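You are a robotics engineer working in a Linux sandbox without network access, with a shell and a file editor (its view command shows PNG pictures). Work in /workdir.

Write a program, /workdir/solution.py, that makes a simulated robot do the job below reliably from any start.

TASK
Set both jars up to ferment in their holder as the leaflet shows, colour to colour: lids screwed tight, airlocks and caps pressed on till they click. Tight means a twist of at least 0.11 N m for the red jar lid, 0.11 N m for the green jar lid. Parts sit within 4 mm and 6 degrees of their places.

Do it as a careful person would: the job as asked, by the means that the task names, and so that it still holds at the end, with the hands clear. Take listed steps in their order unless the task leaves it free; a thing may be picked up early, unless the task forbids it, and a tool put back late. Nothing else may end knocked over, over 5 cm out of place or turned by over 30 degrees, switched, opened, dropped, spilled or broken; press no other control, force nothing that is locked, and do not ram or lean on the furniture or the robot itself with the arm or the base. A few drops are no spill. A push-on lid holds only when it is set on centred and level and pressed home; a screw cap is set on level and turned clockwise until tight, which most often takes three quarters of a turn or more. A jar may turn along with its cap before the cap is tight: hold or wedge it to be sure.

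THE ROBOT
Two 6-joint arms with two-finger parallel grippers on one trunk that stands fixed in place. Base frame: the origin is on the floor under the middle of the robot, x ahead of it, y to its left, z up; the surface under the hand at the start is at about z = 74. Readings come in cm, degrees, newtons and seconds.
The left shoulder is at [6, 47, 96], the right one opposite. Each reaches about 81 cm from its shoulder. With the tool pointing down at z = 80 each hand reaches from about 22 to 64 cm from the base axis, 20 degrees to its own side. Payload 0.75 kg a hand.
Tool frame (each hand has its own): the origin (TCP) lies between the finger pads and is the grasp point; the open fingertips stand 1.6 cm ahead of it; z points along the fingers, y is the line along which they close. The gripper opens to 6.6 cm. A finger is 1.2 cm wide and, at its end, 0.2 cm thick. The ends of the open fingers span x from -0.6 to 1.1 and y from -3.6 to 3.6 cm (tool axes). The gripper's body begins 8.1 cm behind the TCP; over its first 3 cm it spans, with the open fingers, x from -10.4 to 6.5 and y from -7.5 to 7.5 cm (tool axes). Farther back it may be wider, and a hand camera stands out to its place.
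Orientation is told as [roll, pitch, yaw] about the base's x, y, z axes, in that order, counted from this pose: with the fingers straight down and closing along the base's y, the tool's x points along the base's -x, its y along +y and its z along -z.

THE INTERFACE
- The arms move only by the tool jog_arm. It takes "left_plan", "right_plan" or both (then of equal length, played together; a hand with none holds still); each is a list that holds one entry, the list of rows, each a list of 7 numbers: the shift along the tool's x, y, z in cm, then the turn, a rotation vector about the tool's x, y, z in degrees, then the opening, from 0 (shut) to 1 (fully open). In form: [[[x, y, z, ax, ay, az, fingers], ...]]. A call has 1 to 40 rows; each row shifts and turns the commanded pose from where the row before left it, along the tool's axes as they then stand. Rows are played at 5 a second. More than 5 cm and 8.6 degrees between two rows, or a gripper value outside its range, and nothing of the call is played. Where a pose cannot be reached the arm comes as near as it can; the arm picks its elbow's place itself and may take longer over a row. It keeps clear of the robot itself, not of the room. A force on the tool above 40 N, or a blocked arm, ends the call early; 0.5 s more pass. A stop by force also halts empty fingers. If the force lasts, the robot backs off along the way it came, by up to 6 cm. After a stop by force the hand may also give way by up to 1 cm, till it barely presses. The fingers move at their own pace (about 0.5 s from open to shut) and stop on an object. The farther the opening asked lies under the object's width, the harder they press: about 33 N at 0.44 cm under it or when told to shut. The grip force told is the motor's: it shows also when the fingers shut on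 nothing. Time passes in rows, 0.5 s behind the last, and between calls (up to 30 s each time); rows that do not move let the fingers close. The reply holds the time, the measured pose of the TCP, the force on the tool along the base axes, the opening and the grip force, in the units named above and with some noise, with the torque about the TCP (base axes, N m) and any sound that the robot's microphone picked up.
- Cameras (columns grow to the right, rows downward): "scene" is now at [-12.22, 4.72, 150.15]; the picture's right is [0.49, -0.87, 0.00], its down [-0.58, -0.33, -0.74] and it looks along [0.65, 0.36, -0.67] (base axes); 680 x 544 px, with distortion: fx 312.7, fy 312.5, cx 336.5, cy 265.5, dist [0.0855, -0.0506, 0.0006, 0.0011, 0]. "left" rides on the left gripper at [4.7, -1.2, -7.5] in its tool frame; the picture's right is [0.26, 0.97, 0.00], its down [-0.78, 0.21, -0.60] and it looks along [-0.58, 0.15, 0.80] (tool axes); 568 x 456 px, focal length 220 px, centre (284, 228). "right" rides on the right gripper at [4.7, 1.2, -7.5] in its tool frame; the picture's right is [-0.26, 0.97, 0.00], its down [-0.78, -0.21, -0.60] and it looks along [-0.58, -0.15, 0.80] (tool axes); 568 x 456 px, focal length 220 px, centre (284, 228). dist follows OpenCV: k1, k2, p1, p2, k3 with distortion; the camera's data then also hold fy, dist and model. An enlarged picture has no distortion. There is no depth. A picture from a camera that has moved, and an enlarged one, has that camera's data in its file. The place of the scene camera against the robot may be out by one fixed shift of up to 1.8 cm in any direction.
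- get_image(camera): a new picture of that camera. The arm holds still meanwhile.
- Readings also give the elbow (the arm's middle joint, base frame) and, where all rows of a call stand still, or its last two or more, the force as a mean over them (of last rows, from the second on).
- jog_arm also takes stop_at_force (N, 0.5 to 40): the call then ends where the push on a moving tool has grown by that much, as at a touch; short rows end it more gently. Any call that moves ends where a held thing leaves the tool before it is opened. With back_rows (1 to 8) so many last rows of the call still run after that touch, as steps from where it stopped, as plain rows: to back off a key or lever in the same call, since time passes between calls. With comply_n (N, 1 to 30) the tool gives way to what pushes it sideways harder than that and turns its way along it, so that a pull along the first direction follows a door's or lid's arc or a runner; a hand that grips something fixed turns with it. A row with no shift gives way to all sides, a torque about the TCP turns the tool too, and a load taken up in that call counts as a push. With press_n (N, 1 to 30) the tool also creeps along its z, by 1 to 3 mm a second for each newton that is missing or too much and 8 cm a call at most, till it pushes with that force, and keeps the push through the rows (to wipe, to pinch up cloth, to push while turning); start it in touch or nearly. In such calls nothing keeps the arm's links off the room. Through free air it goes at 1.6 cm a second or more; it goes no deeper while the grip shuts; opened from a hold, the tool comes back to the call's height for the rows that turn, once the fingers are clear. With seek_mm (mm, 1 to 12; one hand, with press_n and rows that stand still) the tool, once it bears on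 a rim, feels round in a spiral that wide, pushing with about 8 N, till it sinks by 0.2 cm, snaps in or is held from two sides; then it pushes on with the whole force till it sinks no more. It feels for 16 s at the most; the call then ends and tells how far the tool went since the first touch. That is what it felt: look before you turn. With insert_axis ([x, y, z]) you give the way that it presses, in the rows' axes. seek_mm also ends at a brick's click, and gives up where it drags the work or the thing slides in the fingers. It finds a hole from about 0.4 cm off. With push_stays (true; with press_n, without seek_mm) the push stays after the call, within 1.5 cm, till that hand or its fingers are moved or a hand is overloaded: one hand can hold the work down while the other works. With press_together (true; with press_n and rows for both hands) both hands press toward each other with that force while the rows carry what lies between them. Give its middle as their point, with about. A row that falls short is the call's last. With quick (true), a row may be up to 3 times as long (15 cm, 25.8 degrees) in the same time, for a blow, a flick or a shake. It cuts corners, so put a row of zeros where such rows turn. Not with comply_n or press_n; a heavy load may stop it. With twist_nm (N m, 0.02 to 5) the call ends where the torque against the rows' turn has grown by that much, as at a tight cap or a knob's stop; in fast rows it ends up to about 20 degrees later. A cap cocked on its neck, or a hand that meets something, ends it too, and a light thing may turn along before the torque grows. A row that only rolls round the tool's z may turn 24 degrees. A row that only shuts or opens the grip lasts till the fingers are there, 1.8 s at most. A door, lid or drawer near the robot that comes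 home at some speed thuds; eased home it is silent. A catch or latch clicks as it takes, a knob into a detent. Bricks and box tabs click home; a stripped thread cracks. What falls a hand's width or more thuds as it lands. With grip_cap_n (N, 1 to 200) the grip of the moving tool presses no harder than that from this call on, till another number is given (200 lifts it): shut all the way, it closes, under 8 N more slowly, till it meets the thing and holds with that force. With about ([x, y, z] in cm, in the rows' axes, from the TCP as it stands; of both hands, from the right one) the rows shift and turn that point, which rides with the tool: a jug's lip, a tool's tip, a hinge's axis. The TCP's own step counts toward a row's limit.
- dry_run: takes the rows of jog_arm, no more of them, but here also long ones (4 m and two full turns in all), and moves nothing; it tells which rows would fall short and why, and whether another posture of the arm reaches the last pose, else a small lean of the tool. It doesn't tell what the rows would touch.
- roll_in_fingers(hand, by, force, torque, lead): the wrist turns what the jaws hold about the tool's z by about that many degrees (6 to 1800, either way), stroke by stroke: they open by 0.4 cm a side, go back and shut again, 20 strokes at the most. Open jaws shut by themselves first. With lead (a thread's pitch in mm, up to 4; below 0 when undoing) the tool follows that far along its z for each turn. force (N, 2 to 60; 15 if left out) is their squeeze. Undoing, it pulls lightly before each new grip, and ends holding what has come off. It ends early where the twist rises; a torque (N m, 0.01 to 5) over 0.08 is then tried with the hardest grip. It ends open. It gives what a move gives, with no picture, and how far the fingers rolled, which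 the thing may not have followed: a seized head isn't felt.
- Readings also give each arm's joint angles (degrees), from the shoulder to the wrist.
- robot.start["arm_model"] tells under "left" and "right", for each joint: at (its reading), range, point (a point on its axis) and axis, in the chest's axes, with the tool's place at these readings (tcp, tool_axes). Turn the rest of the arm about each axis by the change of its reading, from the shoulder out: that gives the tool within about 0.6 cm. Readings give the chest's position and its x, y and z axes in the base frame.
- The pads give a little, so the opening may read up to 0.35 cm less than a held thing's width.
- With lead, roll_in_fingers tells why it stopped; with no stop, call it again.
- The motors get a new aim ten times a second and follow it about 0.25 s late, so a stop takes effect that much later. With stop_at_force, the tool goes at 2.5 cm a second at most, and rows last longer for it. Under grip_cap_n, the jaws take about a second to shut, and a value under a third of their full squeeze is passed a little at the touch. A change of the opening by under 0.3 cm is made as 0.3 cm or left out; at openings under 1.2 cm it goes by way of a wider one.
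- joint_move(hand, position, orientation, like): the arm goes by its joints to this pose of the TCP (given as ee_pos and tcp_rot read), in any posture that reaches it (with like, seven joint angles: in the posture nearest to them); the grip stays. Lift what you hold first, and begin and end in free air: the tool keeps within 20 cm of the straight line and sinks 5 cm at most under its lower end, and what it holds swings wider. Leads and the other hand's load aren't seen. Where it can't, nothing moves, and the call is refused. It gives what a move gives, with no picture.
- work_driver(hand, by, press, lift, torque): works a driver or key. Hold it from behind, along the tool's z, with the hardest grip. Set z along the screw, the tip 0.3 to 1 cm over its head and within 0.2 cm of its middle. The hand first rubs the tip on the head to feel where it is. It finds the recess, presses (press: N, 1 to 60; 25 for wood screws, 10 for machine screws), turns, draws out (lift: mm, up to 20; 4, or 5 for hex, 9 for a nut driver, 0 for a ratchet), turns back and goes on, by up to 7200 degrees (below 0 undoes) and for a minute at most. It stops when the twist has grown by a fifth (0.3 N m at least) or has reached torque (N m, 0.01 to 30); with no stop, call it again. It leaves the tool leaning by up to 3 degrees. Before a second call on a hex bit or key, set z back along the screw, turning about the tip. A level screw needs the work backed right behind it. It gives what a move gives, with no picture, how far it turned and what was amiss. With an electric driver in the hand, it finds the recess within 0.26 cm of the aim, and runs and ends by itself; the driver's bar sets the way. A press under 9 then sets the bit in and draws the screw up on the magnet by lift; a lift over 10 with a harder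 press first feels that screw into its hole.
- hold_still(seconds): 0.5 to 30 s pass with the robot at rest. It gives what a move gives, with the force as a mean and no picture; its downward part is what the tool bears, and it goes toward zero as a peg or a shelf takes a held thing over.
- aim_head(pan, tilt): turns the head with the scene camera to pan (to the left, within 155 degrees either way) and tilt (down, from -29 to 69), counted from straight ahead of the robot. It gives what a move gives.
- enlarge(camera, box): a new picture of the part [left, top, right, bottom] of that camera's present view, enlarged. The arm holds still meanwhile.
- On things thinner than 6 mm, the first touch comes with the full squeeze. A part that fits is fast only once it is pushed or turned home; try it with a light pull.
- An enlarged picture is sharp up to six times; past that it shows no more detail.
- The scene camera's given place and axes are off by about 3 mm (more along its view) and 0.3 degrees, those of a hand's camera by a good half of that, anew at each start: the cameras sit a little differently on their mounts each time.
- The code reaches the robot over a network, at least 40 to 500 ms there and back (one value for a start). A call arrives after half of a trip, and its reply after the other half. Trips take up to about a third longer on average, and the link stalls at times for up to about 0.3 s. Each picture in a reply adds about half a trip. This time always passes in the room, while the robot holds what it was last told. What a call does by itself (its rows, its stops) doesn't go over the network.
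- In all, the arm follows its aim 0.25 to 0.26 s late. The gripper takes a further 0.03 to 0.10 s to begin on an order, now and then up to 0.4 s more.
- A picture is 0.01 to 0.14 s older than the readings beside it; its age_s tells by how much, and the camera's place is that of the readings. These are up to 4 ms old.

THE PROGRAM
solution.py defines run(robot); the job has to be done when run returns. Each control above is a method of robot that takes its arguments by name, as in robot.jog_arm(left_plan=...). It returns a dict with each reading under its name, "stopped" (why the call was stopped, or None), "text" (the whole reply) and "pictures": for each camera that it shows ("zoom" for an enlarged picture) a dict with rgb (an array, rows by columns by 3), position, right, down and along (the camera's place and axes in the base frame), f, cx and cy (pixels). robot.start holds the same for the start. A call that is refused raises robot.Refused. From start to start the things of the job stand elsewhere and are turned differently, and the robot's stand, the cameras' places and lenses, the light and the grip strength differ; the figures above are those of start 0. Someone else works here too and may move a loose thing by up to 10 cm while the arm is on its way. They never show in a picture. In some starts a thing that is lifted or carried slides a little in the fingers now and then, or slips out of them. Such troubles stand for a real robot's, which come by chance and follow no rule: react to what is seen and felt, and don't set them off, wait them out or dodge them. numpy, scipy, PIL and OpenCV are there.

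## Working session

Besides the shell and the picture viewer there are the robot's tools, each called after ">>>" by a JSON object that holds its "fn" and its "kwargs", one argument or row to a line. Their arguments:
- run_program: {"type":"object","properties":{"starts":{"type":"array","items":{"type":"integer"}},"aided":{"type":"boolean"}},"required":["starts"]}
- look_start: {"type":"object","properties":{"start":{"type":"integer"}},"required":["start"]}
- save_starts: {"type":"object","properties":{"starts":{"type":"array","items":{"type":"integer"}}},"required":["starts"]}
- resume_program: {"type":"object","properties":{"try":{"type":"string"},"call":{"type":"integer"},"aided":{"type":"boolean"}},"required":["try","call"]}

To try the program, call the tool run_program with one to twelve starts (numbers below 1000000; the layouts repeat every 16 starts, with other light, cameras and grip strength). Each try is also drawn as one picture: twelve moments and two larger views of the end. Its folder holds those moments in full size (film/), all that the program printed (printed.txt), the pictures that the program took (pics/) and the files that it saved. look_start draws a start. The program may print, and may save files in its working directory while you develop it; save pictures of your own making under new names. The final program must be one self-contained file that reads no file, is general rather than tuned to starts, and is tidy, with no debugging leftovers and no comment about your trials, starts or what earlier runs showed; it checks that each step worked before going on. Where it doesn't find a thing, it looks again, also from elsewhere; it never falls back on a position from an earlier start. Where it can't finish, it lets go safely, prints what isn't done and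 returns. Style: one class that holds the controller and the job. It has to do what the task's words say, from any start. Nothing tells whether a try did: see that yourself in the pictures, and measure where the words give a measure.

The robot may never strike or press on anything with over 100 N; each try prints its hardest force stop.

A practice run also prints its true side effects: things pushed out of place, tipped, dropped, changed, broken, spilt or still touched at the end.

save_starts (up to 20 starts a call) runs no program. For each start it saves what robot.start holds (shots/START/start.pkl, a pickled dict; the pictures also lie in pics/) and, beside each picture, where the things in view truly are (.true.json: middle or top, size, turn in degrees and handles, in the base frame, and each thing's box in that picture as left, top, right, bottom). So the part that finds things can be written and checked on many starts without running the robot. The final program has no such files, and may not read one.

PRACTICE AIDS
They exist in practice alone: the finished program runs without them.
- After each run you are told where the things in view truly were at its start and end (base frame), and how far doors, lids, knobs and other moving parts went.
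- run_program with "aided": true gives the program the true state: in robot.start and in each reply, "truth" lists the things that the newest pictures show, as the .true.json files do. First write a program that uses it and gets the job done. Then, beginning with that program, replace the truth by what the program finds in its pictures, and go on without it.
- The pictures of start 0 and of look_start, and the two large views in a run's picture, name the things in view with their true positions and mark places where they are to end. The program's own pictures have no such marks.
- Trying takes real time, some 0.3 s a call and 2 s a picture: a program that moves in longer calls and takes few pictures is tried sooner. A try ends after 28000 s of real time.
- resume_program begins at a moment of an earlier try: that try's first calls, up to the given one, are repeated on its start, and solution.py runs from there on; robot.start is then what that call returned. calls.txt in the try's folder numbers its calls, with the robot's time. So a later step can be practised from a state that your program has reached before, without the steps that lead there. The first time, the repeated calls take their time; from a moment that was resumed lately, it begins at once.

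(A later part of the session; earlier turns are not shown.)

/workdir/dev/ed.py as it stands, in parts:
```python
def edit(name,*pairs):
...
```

```bash
cd /workdir && cat dev/src/d_plan.py; cat dev/debug.py dev/build.py
```

```text
# ---------------------------------------------------------------- grasps, clearance and routes

# level: where the pads take the part; floor: how low the fingertips may reach on it; width: the opening then;
# slack, release: how much wider the fingers open to take it and to let go of it; base: the kind of thing whose
# mouth takes it; gap: how far above that mouth its foot is lined up; and how far below the mouth its foot is
# at the narrow place (entry), when the hand has lowered it (reach) and in the end (seated).
PARTS = {
    "jar": Record(level=7.6, floor=0.0, width=5.83, slack=0.8, release=0.8,
                  base="holder", gap=2.5, entry=0.0, reach=2.2, seated=2.2),
    "weight": Record(level=2.35, floor=1.5, width=1.35, slack=2.2, release=0.8,
                     base="jar", gap=2.2, entry=0.0, reach=2.85, seated=3.37),
    "lid": Record(level=0.9, floor=0.1, width=5.64, slack=1.0, release=1.0,
                  base="jar", gap=2.8, entry=0.0, reach=0.66, seated=1.27),
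    "airlock": Record(level=3.6, floor=0.0, width=3.07, slack=1.3, release=1.5,
                      base="lid", gap=1.3, entry=0.0, reach=0.6, seated=1.45),
    "float": Record(level=2.7, floor=2.1, width=1.8, slack=1.6, release=1.0,
                    base="airlock", gap=1.6, entry=1.05, reach=1.55, seated=4.0),
    "cap": Record(level=0.7, floor=0.1, width=3.87, slack=1.5, release=1.5,
                  base="airlock", gap=2.0, entry=0.0, reach=0.3, seated=1.1),
}
FULL_OPENING = 6.6
PLATE = Record(front=17.0, top=83.3)
PARKED = {"left": np.array([28.0, 52.0, 110.0]), "right": np.array([28.0, -48.0, 110.0])}


def box_points(low, high):
    grid = np.stack(np.meshgrid(*[np.linspace(a, b, int((b - a) / 2.4) + 2) for a, b in zip(low, high)]), -1)
    grid = grid.reshape(-1, 3)
    return grid[((grid == low) | (grid == high)).any(1)]


# In the tool's frame: the finger rail, the motor, the bracket opposite the hand camera, and the hand camera.
HAND_BODY = np.vstack([box_points((-3, -7.5, -11), (2.5, 7.5, -8.1)), box_points((-3, -3.5, -23), (3, 3.5, -13)),
                       box_points((-10.4, -2.3, -13), (-4.5, 2.3, -8.1)), box_points((4, -2.3, -9.5), (6.5, 2.3, -7))])


def finger_points(opening, side):
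    back = np.array([0, 0.8, 1.6, 2.6, 3.6, 4.6, 5.6, 7.0, 8.5])
    half, thick = np.minimum(0.6 + 0.23 * back, 2.0), np.minimum(0.2 + 0.5 * back, 3.2)
    return np.vstack([np.c_[0.25 + edge * half, side * (opening / 2 + outer * thick), 1.6 - back]
                      for edge in (-1, 1) for outer in (0, 1)])


def pose_of(arm, q):
    """Where the tool truly is at these joint readings."""
    p, R, _ = forward(arm.name, q + arm.errors[:6])
    return p + arm.errors[6:9], R


def joints_for(arm, p, R):
    return inverse(arm.name, p - arm.errors[6:9], R) - arm.errors[:6]


def hand_camera(arm, q):
    p, R = pose_of(arm, q)
    return Record(eye=p + R @ (arm.lens.eye + arm.errors[9:12]), axes=arm.lens.axes @ (R @ rotation(*arm.errors[12:])).T,
                  f=arm.lens.f, centre=arm.lens.centre, size=arm.lens.size)


def make_hold(thing, tilt, level=None, overlap=1.0, slack=None):
    """A way to hold a thing: the fingers' angle to its axis, their opening, and the thing in the tool's frame."""
    part, R = PARTS[thing.kind], tool_axes(0, tilt).T
    level = level or part.level
    if not is_lying(thing):
        depth = level - part.floor - 0.7 * np.sin(np.radians(tilt))
        overlap = np.clip(depth / np.cos(np.radians(tilt)), 0.2, overlap)
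    return Record(tilt=tilt, opening=min(part.width + (slack or part.slack), FULL_OPENING), pad=np.array([0.25, 0, 1.6 - overlap]),
                  held=make_thing(thing.kind, thing.colour, [0.25, 0, 1.6 - overlap] - level * R[:, 2], R))


def grasp_pose(hold, thing, turn):
    """The tool pose that has the held thing where thing is; turn is the tool's angle round that thing's axis."""
    if is_lying(thing):
        R = tool_axes(bearing(thing.R[:, 2]) + 180 * (hold.tilt < 0), hold.tilt - 90 * np.sign(hold.tilt))
        R = rotation(*thing.R[:, 2] * turn) @ R
    else:
        R = tool_axes(turn, hold.tilt)
    R = swing(R @ hold.held.R[:, 2], thing.R[:, 2]) @ R
    return thing.p - R @ hold.held.p, R


def aim_at(grasp, thing):
    p, R = grasp_pose(grasp.hold, thing, grasp.turn)
    return p + grasp.aside * R[:, 1], R


def mouth_of(base, colour):
    if base.kind == "holder":
        return point_on(base, height(base)) + BLOCKS["holder"].pitch * base.R[:, 0] * (1 if colour == "green" else -1)
    return point_on(base, height(base))


def stand_off(kind, R):
    """The way from a grasp back to where the hand camera has the thing well in view."""
    return (7.5 if kind == "jar" else 5.5) * R @ unit(unit(R[2] * [1, 0, 1]) - [-0.53, 0, 0.85])


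def distance(gaps):
    """Distance to a convex body from the distances to its faces."""
    return np.min(np.linalg.norm(np.maximum(gaps, 0), axis=0) + np.minimum(np.max(gaps, axis=0), 0), initial=20.0)


def room_to(world, points, ignore=()):
    """How far the points keep from everything that stands on the table."""
    rooms = [20.0]
    for thing in world.things:
        if not any(thing is other for other in ignore):
            local, half = (points - middle(thing)) @ thing.R, height(thing) / 2
            sides = (abs(local[:, :2]) - BLOCKS[thing.kind].size[:2]).T if thing.kind in BLOCKS else [span(local) - radius(thing)]
            rooms.append(distance([*sides, abs(local[:, 2]) - half]))
    for leaflet in world.leaflets:
        x, y, z = ((points - leaflet.foot) @ leaflet.R).T
        face = z * np.sin(np.radians(LEAFLET.lean)) - x * np.cos(np.radians(LEAFLET.lean))
        rooms.append(distance([face, abs(y) - leaflet.half, z - LEAFLET.height, x - LEAFLET.depth]))
    low = points[points[:, 2] < TABLE + 8]
    if len(low):
        near = world.clutter[(world.clutter > low.min(0) - [3, 3, 99]).all(1) & (world.clutter < low.max(0) + [3, 3, 99]).all(1)]
        offsets = low[:, None] - near
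        rooms.append(distance([span(offsets) - 0.4, offsets[..., 2]]))
    return min(rooms)


def clearance(arm, world, q, opening, touching=(), held=None):
    """Room to spare around the hand at these joints; its fingers and load may touch the listed things."""
    p, R = pose_of(arm, q)
    read_p, read_R, _ = forward(arm.name, q)
    body = HAND_BODY @ R.T + p
    tips = np.vstack([finger_points(opening, -1), finger_points(opening, 1)])
    if held:
        tips = np.vstack([tips] + [circle(radius(held), z, 10)[0] @ held.R.T + held.p for z in (0, height(held))])
    x, _, z = np.vstack([body - arm.errors[6:9], HAND_BODY @ read_R.T + read_p]).T
    tips = tips @ R.T + p
    return min(room_to(world, tips, touching) - 0.25, room_to(world, body) - 0.7, 0.6 + 8 * (tips[:, 2].min() - TABLE),
               body[:, 2].min() - TABLE - 0.7, distance([x - PLATE.front, z - PLATE.top]) - 0.8,
               span(body - SHOULDER[arm.name]).min() - 10, *[np.linalg.norm(q - balk) / 4 - 1.5 for balk in arm.balks])


def strain(arm, world, hold, pose, shifts, touching):
    """How awkward a pose and its neighbours are, from tight room and joints near their ends; inf if unusable."""
    path = [joints_for(arm, pose[0] + shift, pose[1]) for shift in shifts]
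    margin = min(map(joint_margin, path))
    if margin < 0 or np.ptp(path, axis=0).max() > 45:
        return np.inf
    room = min(clearance(arm, world, q, hold.opening, touching) for q in path)
    if room < -0.4:
        return np.inf
    wrist = (path[0][3] / 110) ** 2 + (path[0][5] / 160) ** 2
    return 3 * max(0, 1 - room) ** 2 + 30 * max(0, -room) + 2 * max(0, 1 - margin / 14) ** 2 + wrist


def plan_grasp(arm, world, thing, hold):
    """The easiest way to take a thing from the table, or to set it there, in this hold.

    A lying thing rolls to the middle as the fingers shut, so they may come down a little aside.
    """
    if is_lying(thing):
        choices = sorted(((turn / 20) ** 2 + 8 * aside ** 2, turn, aside)
                         for turn in (0, -14, 14, -28, 28, -38, 38) for aside in (0, -0.3, 0.3, -0.6, 0.6))
    else:
        choices = [(0.0, bearing(thing.p - SHOULDER[arm.name]) + offset, 0.0) for offset in range(-140, 141, 14)]
    best = Record(cost=np.inf, hold=hold)
    for cost, turn, aside in choices:
        if cost < best.cost:
            p, R = grasp_pose(hold, thing, turn)
            cost += strain(arm, world, hold, (p + aside * R[:, 1], R), [0, stand_off(thing.kind, R), 3 * UP], [thing])
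            best = cheapest([best, Record(cost=cost, arm=arm, hold=hold, turn=turn, aside=aside)])
    return best


def cheapest(options):
    return min(options, key=lambda option: option.cost, default=Record(cost=np.inf))


def plan_seating(arm, world, hold, mouth, touching):
    """The easiest turn at which to bring a part into its mouth; for a lid, with the arc to screw it through."""
    kind, offsets = hold.held.kind, np.arange(-70, 71, 10)
    sink = PARTS[kind].reach if kind == "float" else PARTS[kind].seated
    turns = bearing(mouth - SHOULDER[arm.name]) + offsets
    poses = [grasp_pose(hold, make_thing(kind, None, mouth), turn) for turn in turns]
    costs = [strain(arm, world, hold, pose, [0, PARTS[kind].gap * UP, -sink * UP], touching) for pose in poses]
    best = int(np.argmin(costs + (offsets / 50) ** 2))
    plan = Record(cost=costs[best] + (offsets[best] / 50) ** 2, hold=hold, turn=turns[best])
    if kind == "lid" and plan.cost < np.inf:
        usable = [strain(arm, world, hold, pose, [0, -sink * UP], touching) < 5 for pose in poses] + [False]
        first = last = best
        while usable[first - 1] and first > best - 5:
            first -= 1
        while usable[last + 1] and last < best + 5:
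            last += 1
        plan.arc = turns[last], turns[first]
        plan.cost += 20 / (last - first) if last - first >= 3 else np.inf
    return plan


def plan_seatings(arm, world, part, mouth, stack):
    """Seatings at the tilts that let the hand camera see both the part and its mouth, the easiest first."""
    tilts = {55: 0.3, 60: 0.0, 65: 0.3, 70: 1.5, 75: 4.0} if part.kind == "airlock" else {
        15: 3.0, 20: 0.7, 25: 0.0, 30: 0.2, 35: 0.8, 40: 1.8, 45: 4.0}
    plans = [plan_seating(arm, world, make_hold(part, tilt), mouth, stack + [part]) for tilt in tilts]
    for plan in plans:
        plan.cost += tilts[plan.hold.tilt]
    return sorted([plan for plan in plans if plan.cost < np.inf], key=lambda plan: plan.cost)


def plan_direct(arm, world, part, seatings):
    """The best pair of a grasp and one of the seatings that goes with it."""
    grasps = [plan_grasp(arm, world, part, seating.hold) for seating in seatings]
    return cheapest([Record(cost=grasp.cost + seating.cost, grasp=grasp, seating=seating)
                     for grasp, seating in zip(grasps, seatings)])


def ferry_grasps(arms, world, part):
    """The easiest few ways for either arm to take a part that only has to be set down again."""
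    if is_lying(part):
        holds = [make_hold(part, side * tilt, level, 0.45, 1.0)
                 for side in (1, -1) for tilt in (42, 55, 70, 90, 110, 125, 138) for level in (4.0, 5.8)]
    else:
        holds = [make_hold(part, tilt) for tilt in (0, 12, 25, 35, 42, 48)]
    grasps = [plan_grasp(arm, world, part, hold) for arm in arms.values() for hold in holds]
    for grasp in grasps:
        grasp.cost += ((abs(grasp.hold.tilt) - 90 * is_lying(part)) / 35) ** 2
    return sorted([grasp for grasp in grasps if grasp.cost < np.inf], key=lambda grasp: grasp.cost)[:4]


def free_places(world, part):
    """Ways to lay the part down among the other things, the roomiest and handiest first."""
    ground = cv2.convexHull(np.array([p[:2] for p in world.ground], np.float32))
    places = []
    for place in np.array([(x, y, TABLE) for x in range(28, 62, 3) for y in range(-12, 46, 3)], float):
        room = room_to(world, place + np.outer([0.5, 4], UP), [part]) - max(radius(part), height(part) / 2 * is_lying(part))
        inside = cv2.pointPolygonTest(ground, tuple(place[:2]), True)
        if room > 1.2 and inside > 0.5:
            places.append((abs(span(place - SHOULDER["left"]) - 47) / 6 - min(room, 4.5) - min(inside, 4) / 2, tuple(place)))
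    yaws = range(0, 360, 30) if part.kind == "airlock" else [None]
    return [[resting(part.kind, part.colour, place, yaw) for yaw in yaws] for _, place in sorted(places)]


def plan_ferry(arms, world, part, seatings):
    """Plans to move a part, with either arm, to a place from which the left arm can seat it."""
    grasps = ferry_grasps(arms, world, part)
    rest = Record(**{**vars(world), "things": [thing for thing in world.things if thing is not part]})
    best, tried = Record(cost=np.inf), 0
    for spots in free_places(world, part) if grasps else []:
        if min(span(spots[0].p - SHOULDER[grasp.arm.name]) for grasp in grasps) > 68:
            continue
        for spot in spots:
            onward = plan_direct(arms["left"], rest, spot, seatings[:2]).cost
            for grasp in grasps:
                if onward + grasp.cost < best.cost:
                    release = plan_grasp(grasp.arm, rest, spot, grasp.hold)
                    best = cheapest([best, Record(cost=onward + grasp.cost + release.cost, grasp=grasp, release=release, spot=spot)])
        tried += best.cost < np.inf
        if tried >= 6:
            break
    return best


def raised(arm, q, level):
    """Joints that have the tool as at q but up at level, drawn in as far as the arm's reach asks."""
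    p, R = pose_of(arm, q)
    if p[2] >= level:
        return q
    inward = -heading(q[0])
    for pull in np.arange(0, 25, 1.0):
        high = joints_for(arm, np.r_[p[:2], level] + pull * inward, R)
        if high[2] > JOINT_LOW[2]:
            break
    if high[4] < JOINT_LOW[4] or abs(high - q)[[3, 5]].max() > 70:
        high = q - [0, np.degrees((level - p[2]) / span(p - SHOULDER[arm.name])), 0, 0, 0, 0]
    return high


def between(a, b, count):
    return [a + (b - a) * share for share in np.arange(1, count + 1) / count]


def plan_route(arm, world, start, goal, touching, room):
    """The lowest way up, across and down (as joint angles) that keeps the hand and its load clear."""
    ends, options = [pose_of(arm, q) for q in (start, goal)], []
    for level in np.arange(min(p[2] for p, _ in ends), 114, 3):
        up, down = raised(arm, start, level), raised(arm, goal, level)
        across = [up, down]
        if arm.held and arm.held.kind == "jar":
            for _ in range(2):
                for k in range(len(across) - 1, 0, -1):
                    p, R = pose_of(arm, (across[k - 1] + across[k]) / 2)
                    level_q = joints_for(arm, p, swing(R @ arm.held.R[:, 2], UP) @ R)
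                    if joint_margin(level_q) > 0 and abs(level_q - across[k]).max() < abs(up - down).max() + 10:
                        across.insert(k, level_q)
        legs = [(start, up, 0.0)] + [(a, b, room) for a, b in zip(across, across[1:])] + [(down, goal, 0.0)]
        spare = min(clearance(arm, world, q, arm.opening, () if wanted else touching, arm.held) - wanted
                    for a, b, wanted in legs for q in between(a, b, int(abs(b - a).max() / 4) + 2)[:-1])
        options.append((min(spare, 0.0) - level / 200, [start, *across, goal]))
        if spare >= 0:
            break
    return max(options, key=lambda option: option[0])[1]




# ---- development only
import pickle, time, traceback, base64, zlib
np.set_printoptions(precision=2, suppress=True, linewidth=200)
LOG = []
STATE = None
TRACE = open('trace.txt', 'w')
def trace(*a): print(*a, file=TRACE, flush=True)


class Spy:
    def __init__(s, robot, n=0):
        s.r, s.start, s.Refused, s.n, s.pic, s.truth = robot, robot.start, robot.Refused, n, -1, robot.start.get('truth')
        s.t = robot.start.get('time_s', 0)

    def __getattr__(s, name):
        def call(**k):
            s.n += 1
            r = getattr(s.r, name)(**k)
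            s.t = r.get('time_s', s.t)
            if r.get('pictures'): s.pic += 1
            if r.get('truth'): s.truth = r['truth']
            odd = [x for x in r['text'].split('\n') if x.strip() and ('out of reach' in x or not x.startswith(('time', 'left', 'right', 'chest', 'head ', 'truth')))]
            if name in ('jog_arm', 'hold_still', 'joint_move') and odd: trace(f'   [{s.n}]', odd)
            LOG.append(dict(type='call', n=s.n, name=name, args=k, reply={a: b for a, b in r.items() if a not in ('pictures', 'text')}, odd=odd))
            return r
        return call


def snap(t): return Record(**{k: np.copy(v) if isinstance(v, np.ndarray) else v for k, v in vars(t).items()})


_fit = fit
def fit(view, things, spread, pivot, yaw=0.0, tries=1200):
    r = _fit(view, things, spread, pivot, yaw, tries)
    if hasattr(view, 'q'):
        LOG.append(dict(type='fit', n=SPY.n, pic=SPY.pic, cam={k: getattr(view, k) for k in ('eye', 'axes', 'f', 'centre', 'size', 'q')}, gains=view.gains,
                        hidden=np.packbits(view.hidden), things=[snap(t) for t in things], spread=spread, pivot=pivot, yaw=yaw, tries=tries,
                        out=[snap(t) for t in r.things], quality=r.quality, truth=SPY.truth))
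        trace(f"   [{SPY.n}] fit {things[0].kind}x{len(things)} q{r.quality:.2f} shift {r.shift} turn {rotvec(r.turn).round(1)}")
    return r


_make_view = make_view
def make_view(camera, rgb, gains):
    v = _make_view(camera, rgb, gains); v.gains = gains
    return v


def note(*a): trace(f'   [{SPY.n}]', *a)


def traced(name):
    inner = getattr(Fermenter, name)
    def outer(self, *a, **k):
        if name == 'install':
            LOG.append(dict(type='state', n=SPY.n, step=a, state=pickle.dumps({x: y for x, y in vars(self).items() if x not in ('robot', 'reading')})))
        trace(f"[{SPY.n}] t{SPY.t:.0f} cpu{time.process_time():.0f} {name}", *[x if isinstance(x, str) else getattr(x, 'name', getattr(x, 'kind', '')) for x in a])
        try:
            return inner(self, *a, **k)
        finally:
            if name == 'calibrate': trace('   errors', a[0].errors, 'gains', a[0].gains, 'bias', a[0].bias.ravel())
    setattr(Fermenter, name, outer)


for _n in ('survey', 'calibrate', 'install', 'pick', 'ferry', 'line_up', 'confirm', 'recover', 'screw', 'press_home', 'put_down'):
    if hasattr(Fermenter, _n): traced(_n)


def run(robot):
    global SPY
    SPY = Spy(robot, STATE[0] if STATE else 0)
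    try:
        if STATE:
            job = Fermenter(SPY); vars(job).update(pickle.loads(zlib.decompress(base64.b64decode(STATE[1])))); job.robot = SPY
            job.reading = robot.start if 'left_ee_pos' in robot.start else robot.hold_still(seconds=0.5)
            SPY.n += 'left_ee_pos' not in robot.start
        else:
            job = Fermenter(SPY)
        job.run()
        LOG.append(dict(type='end', arms=job.arms, world=job.world))
    except Exception:
        traceback.print_exc(file=__import__('sys').stdout)
    finally:
        LOG.append(dict(type='pics', count=SPY.pic + 1))
        pickle.dump(LOG, open('log.pkl', 'wb'))
# usage: build.py final | build.py [RUN CALL] [-x extra.py]
import sys,glob,pickle,base64,zlib,re
src=''.join(open(f).read() for f in sorted(glob.glob('/workdir/dev/src/*.py')))
a=sys.argv[1:]
if a[:1]==['final']:
    src=re.sub(r'\n *note\(.*\)(?=\n)','',src)
else:
    src+=open('/workdir/dev/debug.py').read()
    if '-x' in a: src+=open(a[a.index('-x')+1]).read(); a=a[:a.index('-x')]
    if a:
        L=pickle.load(open(f'/workdir/runs/{a[0]}/log.pkl','rb')); S=[d for d in L if d['type']=='state']
        print([(d['n'],)+d['step'] for d in S])
        d=[d for d in S if d['n']==int(a[1])][0]
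        src+=f"\nSTATE=({d['n']},{base64.b64encode(zlib.compress(d['state']))!r})\n"
open('/workdir/solution.py','w').write(src); compile(src,'solution.py','exec')
```

```bash
cd /workdir && cat dev/tr.py dev/fits.py dev/refine.py dev/bias2.py dev/ed.py; python3 dev/tr.py 032_start0 730 900 all | cut -c1-170
```

```text
# usage: tr.py RUN [lo hi] [all]  -> condensed trace (only last of a row of creep/sink lines)
import sys,re
a=sys.argv; lo,hi=(int(a[2]),int(a[3])) if len(a)>3 else (0,10**6)
L=[l.rstrip() for l in open(f'/workdir/runs/{a[1]}/trace.txt')]
n=0
for l,nx in zip(L,L[1:]+['']):
    m=re.match(r'\s*\[(\d+)\]',l); n=int(m[1]) if m else n
    if not lo<=n<=hi: continue
    if 'all' not in a and any(k in l and k in nx for k in('  creep','  sink')): continue
    print(re.sub(r'\s+',' ',l).replace('[ ','[').replace(' ]',']').replace('turn [-0. 0. 0.]','').replace('x1 ',' ')[:190])
# usage: fits.py RUN 'filter on d,i' cols  -> overlays of logged fits
import sys,pickle,glob; sys.path.insert(0,'/workdir/dev')
from util import sheet
exec(''.join(open(f).read() for f in sorted(glob.glob('/workdir/dev/src/*.py'))))
np.set_printoptions(precision=2,suppress=True,linewidth=200)
PICS={}
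def load(run):
    L=pickle.load(open(f'/workdir/runs/{run}/log.pkl','rb'))
    PICS[run]=sorted(glob.glob(f'/workdir/runs/{run}/pics/*.png'),key=lambda f:int(f.split('/')[-1].split('_')[0]))[-L[-1]['count']:]
    return L
def view_of(run,d):
    rgb=cv2.imread(PICS[run][d['pic']])[...,::-1].copy()
    v=make_view(Record(**d['cam']),rgb,d['gains']); hide(v,np.unpackbits(d['hidden'])[:rgb.shape[0]*rgb.shape[1]].reshape(rgb.shape[:2])>0); return v
def overlay(v,things,im=None,col=(0,255,255),scale=1):
    if im is None:
        im=v.rgb.copy(); im[v.hidden]=im[v.hidden]*.6+[0,0,60]
        if scale>1: im=cv2.resize(im,None,fx=scale,fy=scale,interpolation=cv2.INTER_CUBIC)
    for t in things:
        for u in project(v,outline(t,v.eye)[0]):
            if abs(u).max()<5000: cv2.circle(im,tuple(int(round(x*16)) for x in (u+.5)*scale-.5),14,col,-1,cv2.LINE_AA,4)
    return im
def label(im,s):
    im=im[::-1,::-1].copy(); cv2.putText(im,s,(5,22),0,.7,(0,0,0),4); cv2.putText(im,s,(5,22),0,.7,(255,255,0),2); return im
def show(ims,c):
    w=min(ims[0].shape[1],1700//c); sheet(ims,c,size=(w,w*456//568))
if __name__=='__main__':
    run=sys.argv[1]; P={}
    for i,d in enumerate(x for x in load(run) if x['type']=='fit'):
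        n=d['n']; k=d['things'][0].kind
        if eval(sys.argv[2]): P.setdefault(d['pic'],[]).append(d)
    ims=[]
    for pic,D in P.items():
        v=view_of(run,D[0]); im=None
        for d,col in zip(D,[(0,255,255),(255,0,255),(255,255,0),(0,0,255)]*3): im=overlay(v,d['out'],im,col)
        ims.append(label(im,f"{D[0]['n']} "+' '.join(f"{d['things'][0].kind}{d['quality']:.2f}" for d in D)))
    show(ims,int(sys.argv[3]) if len(sys.argv)>3 else 4)
# usage: refine.py KIND RUN... -> per ring (dr,dz) and per silhouette dr that the logged pictures ask for (poses free)
from fits import *
kind=sys.argv[1]; S=SHAPES[kind]
D=[]
for run in sys.argv[2:]:
    F=[d for d in load(run) if d['type']=='fit' and len(d['things'])==1 and d['things'][0].kind==kind and d['quality']>.5]
    D+=[(view_of(run,d),d) for d in F[::len(F)//16+1]]
segs=[(a,b) for a,b in zip(S.profile,S.profile[1:]) if b[1]-a[1]>.6]
N=2*len(S.rings)+len(segs); H=np.eye(N)*40; g=np.zeros(N); cnt=np.zeros(N); Q=[]
for v,d in D:
    r=fit(v,d['out'],np.array([.3,.3,.3,2,2,2.]),middle(d['out'][0]),tries=300); t=r.thing; Q.append(r.quality)
    P,U,Nn,M=edge_model(v,[t],middle(t)); ok=shows(v,P); P,U,Nn,M=P[ok],U[ok],Nn[ok],M[ok]
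    off,st=edge_offsets(v,U,Nn,3); J=np.einsum('ni,nij->nj',Nn,M); loc=(P-t.p)@t.R; rr=span(loc); out=unit(loc*[1,1,0])@t.R.T
    dr=(J[:,:3]*out).sum(1); dz=J[:,:3]@t.R[:,2]; A=np.zeros((len(P),N))
    for i in range(len(P)):
        k=[j for j,(a,b) in enumerate(S.rings) if abs(a-rr[i])<1e-4 and abs(b-loc[i,2])<1e-4]
        if k: A[i,2*k[0]:2*k[0]+2]=dr[i],dz[i]
        else: A[i,2*len(S.rings)+[j for j,(a,b) in enumerate(segs) if a[1]<=loc[i,2]<=b[1]][0]]=dr[i]
    w=np.minimum(st/.1,1)/(1+(off/1.5)**2); cnt+=(A!=0).T@w
    K=np.linalg.inv(J.T*w@J+np.diag([1,1,1,.05,.05,.05])); B=A.T*w@J
    H+=A.T*w@A-B@K@B.T; g+=A.T*w@off-B@K@(J.T*w@off)
x=np.linalg.solve(H+np.eye(N)*len(D)*30,g)
print(kind,len(D),'pictures, quality %.3f'%np.mean(Q))
for j,(a,b) in enumerate(S.rings): print(' ring',(a,b),'-> %.3f %.3f'%(a+x[2*j],b+x[2*j+1]),'n %.0f'%(cnt[2*j]/len(D)))
for j,s in enumerate(segs): k=2*len(S.rings)+j; print(' side',s,'dr %.3f'%x[k],'n %.0f'%(cnt[k]/len(D)))
# usage: bias2.py [-v] [-old] RUN... -> (true - seen) of base middle minus held middle, refitting hover pictures offline: radial, tangential, z
from fits import *
import re
def nm(t): 
    k,c=t.kind,t.colour
    return {'jar':{'red':'beet jar','green':'bean jar',None:''}[c],'weight':'glass weight','lid':f'{c} jar lid','airlock':f'{c} airlock','float':'airlock float','cap':f'{c} airlock cap','holder':'jar holder'}[k]
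H={'jar':11.5,'weight':2.9,'lid':2.88,'airlock':6.82,'float':3.18,'cap':1.3,'holder':3}
ALL={}
for run in [a for a in sys.argv[1:] if a[0]!='-']:
    L=load(run); C={d['n']:d for d in L if d['type']=='call'}; F=[d for d in L if d['type']=='fit']
    tr=open(f'/workdir/runs/{run}/trace.txt').read(); creeps={int(x) for x in re.findall(r'\[(\d+)\]   creep',tr)}
    for n in [int(x) for x in re.findall(r'\[(\d+)\] miss',tr)]:
        if n+1 not in creeps or 'truth' not in C[n+1]['reply']: continue
        a,b=[d for d in F if d['n']==n][-2:]
        if '-old' in sys.argv: ta,tb=a['out'][0],b['out'][0]; qa,qb=a['quality'],b['quality']
        else:
            v=view_of(run,a); r=fit(v,a['things'],a['spread'],a['pivot'],a['yaw']); ta,qa=r.thing,r.quality
            hide(v,silhouette(v,ta,4)); r=fit(v,b['things'],b['spread'],b['pivot'],b['yaw']); tb,qb=r.thing,r.quality
        def pose(r): return np.array(r['left_ee_pos']),Rotation.from_euler('xyz',r['left_tcp_rot'],degrees=True).as_matrix()@TOOL_DOWN
        p0,R0=pose(C[n-1]['reply']); loc=(middle(ta)-p0)@R0; E=[]; m=n+1
        while m in creeps:
            T=C[m]['reply']['truth']; p,R=pose(C[m]['reply']); c=p+R@loc
            near=lambda t,c: min([np.array(x['centre']) for x in T if x['name']==nm(t)]+[np.zeros(3)],key=lambda x:np.linalg.norm(x-c))
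            E.append(near(tb,middle(tb))-near(ta,c)-(point_on(tb,height(tb))-height(tb)/2*UP-c)); m+=1
        e=np.mean(E,0); u=unit((middle(ta)-a['cam']['eye'])*[1,1,0]); u=rotation(0,0,a['yaw'])[:,0]; e=np.array([e@u,e@np.cross(UP,u),e[2]])
        if abs(e).max()>1: continue
        if '-v' in sys.argv: print(run,n,name_of(ta),e,'q %.2f %.2f'%(qa,qb))
        ALL.setdefault(ta.kind,{}).setdefault((run,tuple(np.round(tb.p[:2]/4)),ta.colour),[]).append(e)
for k,v in ALL.items():
    v=[np.mean(x,0) for x in v.values()]; print(k,len(v),'mean',np.mean(v,0),'sd',np.std(v,0))
def edit(name,*pairs):
    path=name if '/' in name else f'/workdir/dev/src/{name}.py'; s=open(path).read()
    for a,b in zip(pairs[::2],pairs[1::2]):
        if isinstance(a,tuple):
            i=s.index(a[0]); j=s.index(a[1],i); s=s[:i]+b+s[j:]
        else:
            assert s.count(a)==1,(s.count(a),a); s=s.replace(a,b)
    open(path,'w').write(s)
 [730] sink [-0.04 -0.05 1.47] behind 0.04 [1.2, -0.6, 1.0]
 [731] sink [0.01 -0.09 1.57] behind 0.01 [0.3, -0.2, 2.4]
[736] t1517 cpu30 confirm red float
 [738] fit float q0.56 shift [-0.25 0.27 -0.21] turn [3.5 -0.1 0.]
 [738] fit airlock q0.72 shift [-0.25 0.07 -0.17] turn [-0.4 -0.5 -0.]
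[738] t1519 cpu31 install cap green
 [738] tilt 25 cost 0.5
[738] t1519 cpu32 pick cap
 [742] fit cap q0.92 shift [0.02 -0.01 -0.01] turn [-0. -0. 0.]
 [744] grasp error [-0. 0.03 -0.03] force [-1.8, 3.9, 2.7]
 [745] width 3.84
[747] t1548 cpu32 line_up green
 [751] fit cap q0.90 shift [-0.01 0.02 -0.] turn [-0.2 -0.5 0.]
 [751] fit airlock q0.60 shift [-0.01 -0.01 -0.01] turn [-0.1 0. 0.]
 [751] miss [-0.08 0.29 -2.01] radial -0.19 lean 0.5
 [752] creep [-0.09 0.15 -1.86]
 [753] creep [0.01 0.02 -1.54]
 [754] creep [0. -0.03 -1.4]
 [755] creep [-0.11 0. -1.45]
 [756] creep [-0.09 -0.02 -1.25]
 [757] creep [-0.06 0.03 -1.08]
 [758] creep [0.07 -0.03 -0.76]
 [759] creep [-0.02 0.05 -0.79]
 [760] creep [-0.02 0.07 -0.67]
 [761] creep [0.01 0.02 -0.49]
 [763] fit cap q0.90 shift [0. -0. -0.] turn [-0. 0. -0.]
 [763] fit airlock q0.54 shift [0. -0.02 0.01] turn [-0. -0. -0.]
 [763] close miss [0.01 -0.01 -0.44]
 [764] sink [-0.02 -0.03 -0.4] behind 0.09 [-0.5, 0.3, 1.9]
 [765] sink [-0.04 -0.02 -0.29] behind 0.11 [1.3, -0.9, 2.5]
 [766] sink [-0.01 -0.04 -0.15] behind 0.09 [1.4, -0.4, 2.5]
 [767] sink [-0. -0.05 -0.01] behind 0.08 [0.9, 0.9, 2.1]
 [768] sink [-0.07 -0.03 0.09] behind 0.11 [0.3, -0.1, 2.4]
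 [769] sink [-0.1 -0.04 0.21] behind 0.12 [0.4, -0.3, 3.2]
 [770] sink [-0.15 0. 0.23] behind 0.18 [2.3, 0.5, 7.3]
 [771] sink [-0.15 0.03 0.21] behind 0.25 [1.6, -0.4, 5.6]
[771] t1585 cpu33 press_home green
 [772] push 4 depth 0.71 [-0.2 0.12 -0.49] [2.0, -0.5, 6.4]
 [773] push 8 depth 0.90 [-0.29 0.04 -0.68] [-1.0, -0.1, 12.5]
 [774] ['heard: snap']
 [774] push 12 depth 0.94 [-0.29 0.14 -0.71] [4.4, -2.3, 18.5]
[779] t1599 cpu33 confirm green cap
 [781] fit cap q0.95 shift [0.12 -0.01 0.12] turn [-0.3 -0.3 0.]
 [781] fit airlock q0.56 shift [-0.04 0.02 0.06] turn [0.2 0.2 0.]
[781] t1601 cpu33 install cap red
 [781] tilt 25 cost 1.2
[781] t1601 cpu34 pick cap
 [785] fit cap q0.67 shift [0.02 0.06 0.01] 
 [787] grasp error [-0.05 -0.11 0.02] force [-1.5, 1.1, 2.4]
 [788] width 3.89
[791] t1634 cpu35 line_up red
 [795] fit cap q0.94 shift [0.05 -0.02 0.01] turn [-0.2 -0.7 0.]
 [795] fit airlock q0.69 shift [-0.23 0.07 -0.16] turn [-0.1 0. -0.]
 [795] miss [-0.41 0.21 -2.1] radial -0.46 lean 0.5
 [796] creep [-0.36 0.1 -1.8]
 [797] creep [-0.25 0.03 -1.56]
 [798] creep [-0.1 -0.01 -1.24]
 [799] creep [-0.06 -0.01 -1.04]
 [800] creep [-0. 0.03 -0.89]
 [801] creep [-0.03 0.09 -0.81]
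 [802] creep [-0.03 0. -0.64]
 [803] creep [-0. -0.05 -0.5]
 [805] fit cap q0.94 shift [-0.01 0. 0.01] turn [-0.1 0. -0.]
 [805] fit airlock q0.72 shift [0. -0.03 0.01] turn [-0. -0. -0.]
 [805] close miss [0.04 -0.09 -0.47]
 [806] sink [-0.01 -0.07 -0.45] behind 0.11 [0.5, 0.2, 0.8]
 [807] sink [-0.02 -0.01 -0.39] behind 0.18 [1.0, 0.0, 2.3]
 [808] sink [0. 0.04 -0.3] behind 0.21 [0.9, 0.2, 3.7]
 [809] sink [0. 0.04 -0.18] behind 0.22 [1.4, -0.2, 2.8]
 [810] sink [-0.04 0.09 -0.06] behind 0.23 [0.2, -0.4, 2.4]
 [811] sink [0.03 0.04 0.13] behind 0.17 [0.7, -0.2, 2.4]
 [812] sink [-0.02 0.03 0.17] behind 0.26 [-0.6, -0.3, 4.8]
[812] t1666 cpu35 press_home red
 [813] push 4 depth 0.22 [0.04 0.06 -0.05] [0.6, -1.1, 13.5]
 [814] push 8 depth 0.56 [-0.13 0.2 -0.39] [2.4, -1.3, 12.2]
 [815] push 12 depth 0.64 [-0.2 0.25 -0.47] [3.2, -1.5, 20.8]
 [816] push 16 depth 0.78 [-0.33 0.36 -0.6] [2.6, -3.6, 23.1]
 [817] push 20 depth 1.22 [-0.68 0.68 -1.04] [2.3, -1.5, 23.3]
 [818] push 24 depth 3.36 [-1.52 1.02 -3.17] [0.9, 0.1, 14.6]
[823] t1686 cpu35 confirm red cap
 [825] fit cap q0.97 shift [0.21 -0.11 0.3] turn [-0.1 -0.6 -0.]
 [825] fit airlock q0.76 shift [0.14 -0.12 -0.11] turn [0.1 -0.1 -0.]
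```

```bash
cd /workdir && ls runs/032_start0 | head -20; cd dev && python3 fits.py 032_start0 'k=="float" and 686<n<740' 3 && python3 tr.py 032_start0 640 738 | cut -c1-150
```

```text
calls.txt
film
film.png
log.pkl
pics
printed.txt
solution.py
trace.txt
 [641] fit float q0.71 shift [-0.04 0.02 0.04] turn [0.1 0.2 0.]
 [641] fit airlock q0.52 shift [0.01 0. 0.] turn [-0. -0. -0.]
 [641] close miss [0.11 -0.09 0.62]
[642] t1358 cpu26 line_up green
 [646] fit float q0.63 shift [-0.05 0.01 -0.16] turn [-1.5 -4.3 -0.]
 [646] fit airlock q0.65 shift [-0. 0.02 0.01] turn [-0.2 0. 0.]
 [646] miss [-0.38 0.17 -1.36] radial -0.42 lean 4.6
 [650] fit float q0.79 shift [0.1 -0.03 0.12] turn [1.4 4.1 0.]
 [650] fit airlock q0.67 shift [0. -0.02 -0.] turn [-0.3 0. 0.]
 [650] miss [0.04 0.11 -1.71] radial -0.01 lean 4.3
 [654] fit float q0.58 shift [-0.08 0.02 -0.14] turn [-1.2 -3.9 0.]
 [654] fit airlock q0.66 shift [-0.01 0.02 -0.02] turn [-0.2 0. 0.]
 [654] miss [-0.29 0.23 -1.42] radial -0.36 lean 4.3
 [658] fit float q0.79 shift [0.09 -0.02 0.14] turn [1.1 3.8 0.]
 [658] fit airlock q0.67 shift [0.01 -0.02 0.01] turn [-0.3 0.1 0.]
 [658] miss [0.02 0.13 -1.72] radial -0.03 lean 3.8
 [671] creep [-0.01 0.05 0.51]
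 [673] fit float q0.65 shift [-0.08 0.03 -0.18] turn [-0.5 -2. 0.]
 [673] fit airlock q0.53 shift [0.02 0.01 0.] turn [-0. -0. -0.]
 [673] close miss [-0. 0.05 0.75]
 [679] sink [0.04 0.02 1.57] behind 0.00 [0.0, -0.8, 2.3]
[684] t1425 cpu27 confirm green float
 [686] fit float q0.60 shift [0.03 -0.09 -0.04] turn [-1.2 0.1 -0.]
 [686] fit airlock q0.48 shift [0.12 -0.09 -0.15] turn [-0.5 -1.1 -0.]
[686] t1427 cpu28 install float red
 [686] tilt 25 cost 0.4
[686] t1427 cpu29 pick float
 [690] fit float q0.91 shift [0.09 0.01 -0.1] turn [-0. -0. -0.]
 [692] grasp error [0.03 0.07 0.13] force [-2.5, 3.6, 2.0]
 [693] width 1.85
[695] t1453 cpu29 line_up red
 [699] fit float q0.57 shift [0.09 -0.03 -0.] turn [1.6 2.7 0.]
 [699] fit airlock q0.49 shift [0.17 -0.09 0.17] turn [-0.1 0. 0.]
 [699] miss [0.18 0.14 -1.36] radial 0.09 lean 3.4
 [703] fit float q0.78 shift [-0.11 0.08 0.02] turn [-1.5 -2.5 -0.]
 [703] fit airlock q0.66 shift [-0.26 0.06 -0.16] turn [-0.4 -0.1 0.]
 [703] miss [-0.24 0.36 -1.57] radial -0.39 lean 2.8
 [707] fit float q0.77 shift [-0.02 0. 0.02] turn [0. -0.1 -0.]
 [707] fit airlock q0.48 shift [0.27 -0.06 0.15] turn [-0.1 0.1 0.]
 [707] miss [0.19 0.19 -1.4] radial 0.07 lean 0.2
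 [711] fit float q0.80 shift [-0.02 0.01 0.02] turn [-0.1 -0.3 -0.]
 [711] fit airlock q0.50 shift [-0.1 0.01 0.13] turn [0.1 0.1 0.]
 [711] miss [-0.12 0.32 -1.4] radial -0.27 lean 0.3
 [722] creep [-0.01 0.04 0.68]
 [724] fit float q0.69 shift [0. 0. 0.] turn [-0.1 0.1 -0.]
 [724] fit airlock q0.60 shift [0.01 0.04 -0.] turn [0. 0. 0.]
 [724] close miss [0.03 0.07 0.71]
 [731] sink [0.01 -0.09 1.57] behind 0.01 [0.3, -0.2, 2.4]
[736] t1517 cpu30 confirm red float
 [738] fit float q0.56 shift [-0.25 0.27 -0.21] turn [3.5 -0.1 0.]
 [738] fit airlock q0.72 shift [-0.25 0.07 -0.17] turn [-0.4 -0.5 -0.]
[738] t1519 cpu31 install cap green
 [738] tilt 25 cost 0.5
[738] t1519 cpu32 pick cap
```

View /workdir/pics/a.png

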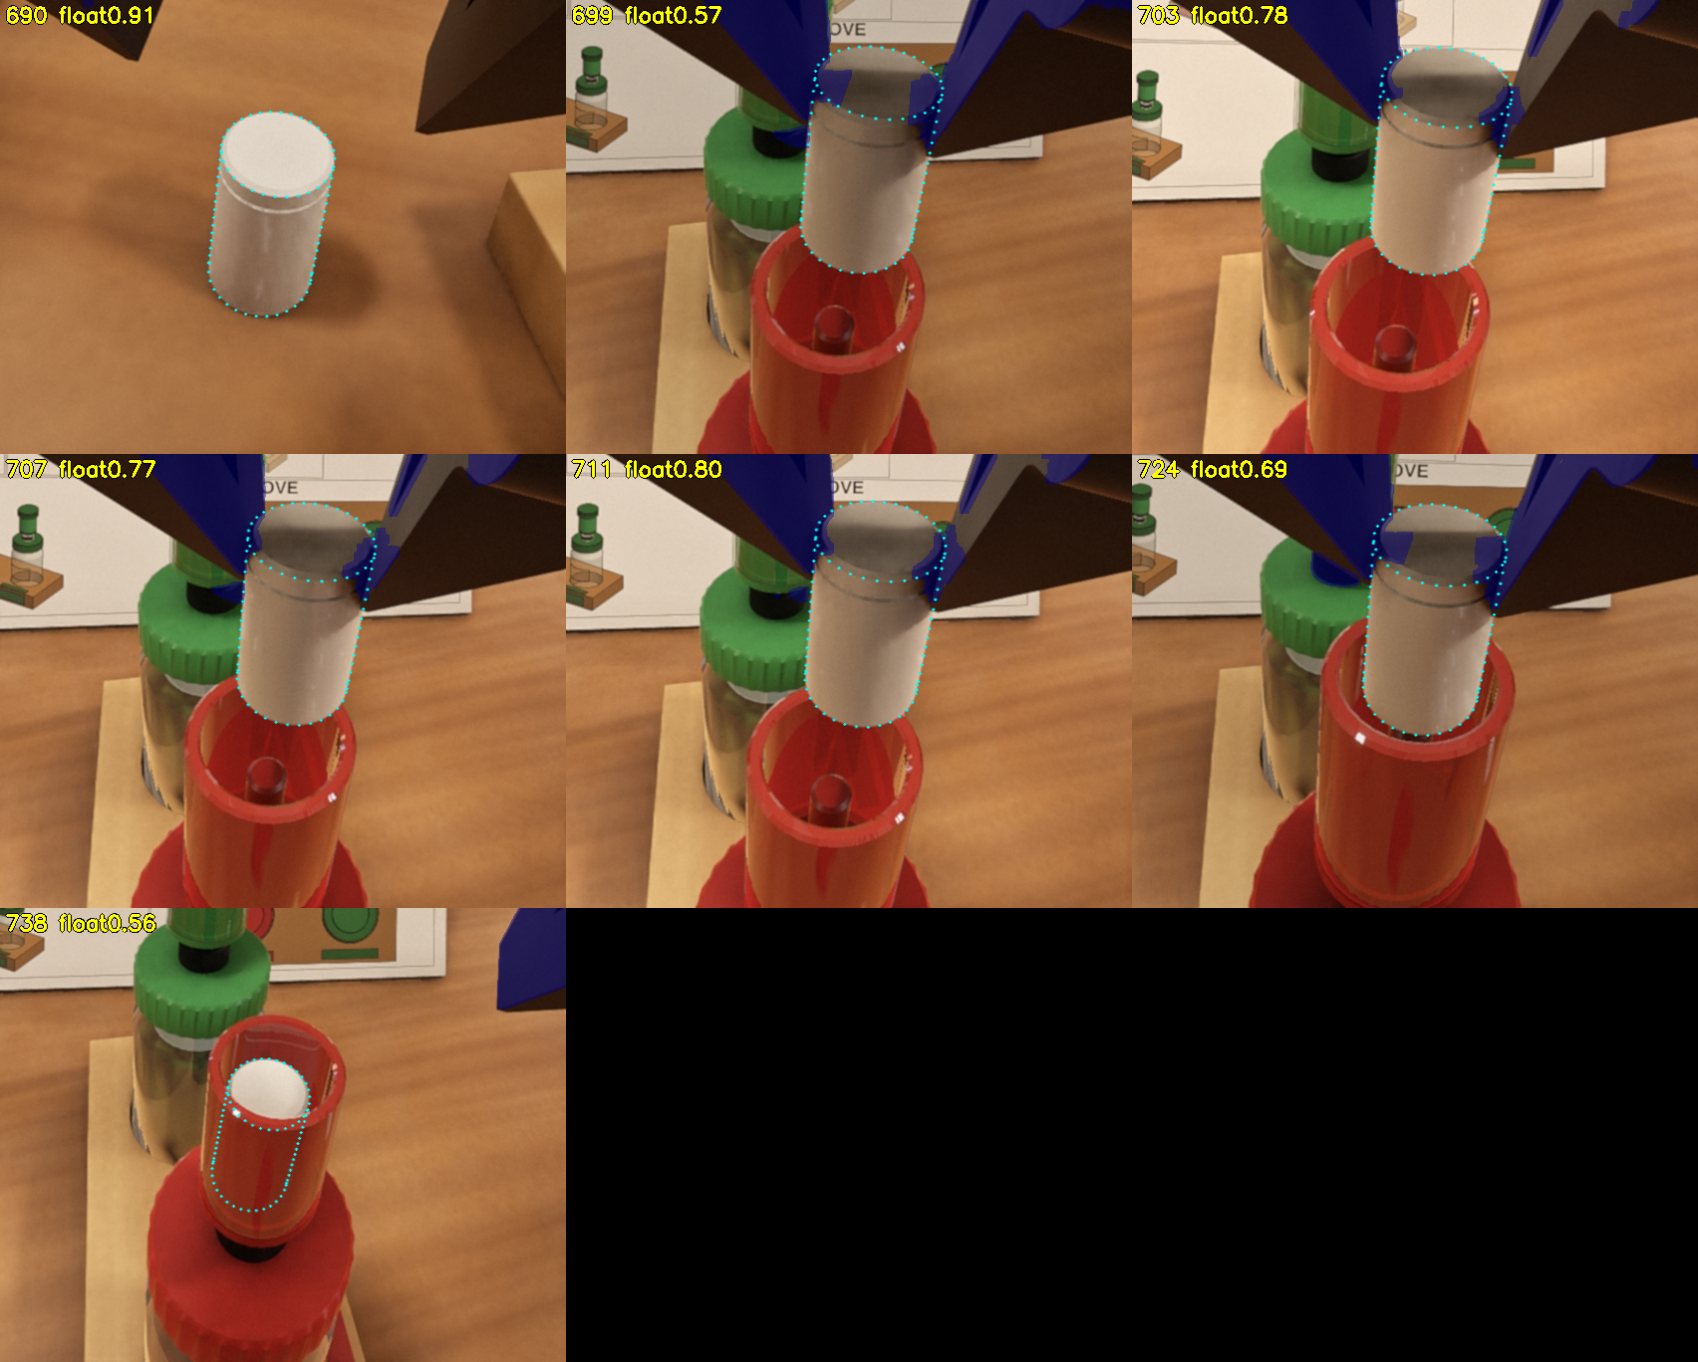

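```bash
cd /workdir/dev && python3 - <<'E'
from ed import edit
edit('b_vision','rings=[(1.0, 0.05), (1.0, 3.18)]','rings=[(1.0, 0.05), (1.0, 2.8), (1.0, 3.18)]',
 '(1.63, 2.56), (1.62, 6.82)],','(1.63, 2.56), (1.62, 6.82), (1.36, 6.82)],')
E
python3 refine.py float 032_start0; python3 refine.py airlock 032_start0; python3 refine.py cap 032_start0; python3 fits.py 032_start0 'k=="airlock" and 686<n<830' 4
```

```text
float 12 pictures, quality 0.704
 ring (1.0, 0.05) -> 1.007 0.055 n 13
 ring (1.0, 2.8) -> 1.011 2.797 n 7
 ring (1.0, 3.18) -> 0.995 3.178 n 14
 side ((1.0, 0), (1.0, 3.18)) dr 0.001 n 18
airlock 12 pictures, quality 0.719
 ring (0.38, 0.0) -> 0.392 0.002 n 2
 ring (0.89, 1.5) -> 0.882 1.512 n 3
 ring (1.65, 2.24) -> 1.648 2.228 n 11
 ring (1.63, 2.56) -> 1.639 2.561 n 12
 ring (1.62, 6.82) -> 1.629 6.825 n 30
 ring (1.36, 6.82) -> 1.359 6.808 n 16
 side ((0.47, 0.2), (0.47, 1.5)) dr 0.007 n 3
 side ((0.89, 1.5), (1.65, 2.24)) dr -0.003 n 2
 side ((1.63, 2.56), (1.63, 6.82)) dr 0.004 n 32
cap 8 pictures, quality 0.895
 ring (2.0, 0.12) -> 2.006 0.133 n 27
 ring (2.0, 1.3) -> 2.002 1.287 n 52
 side ((2.0, 0.1), (2.0, 1.3)) dr 0.002 n 6
```

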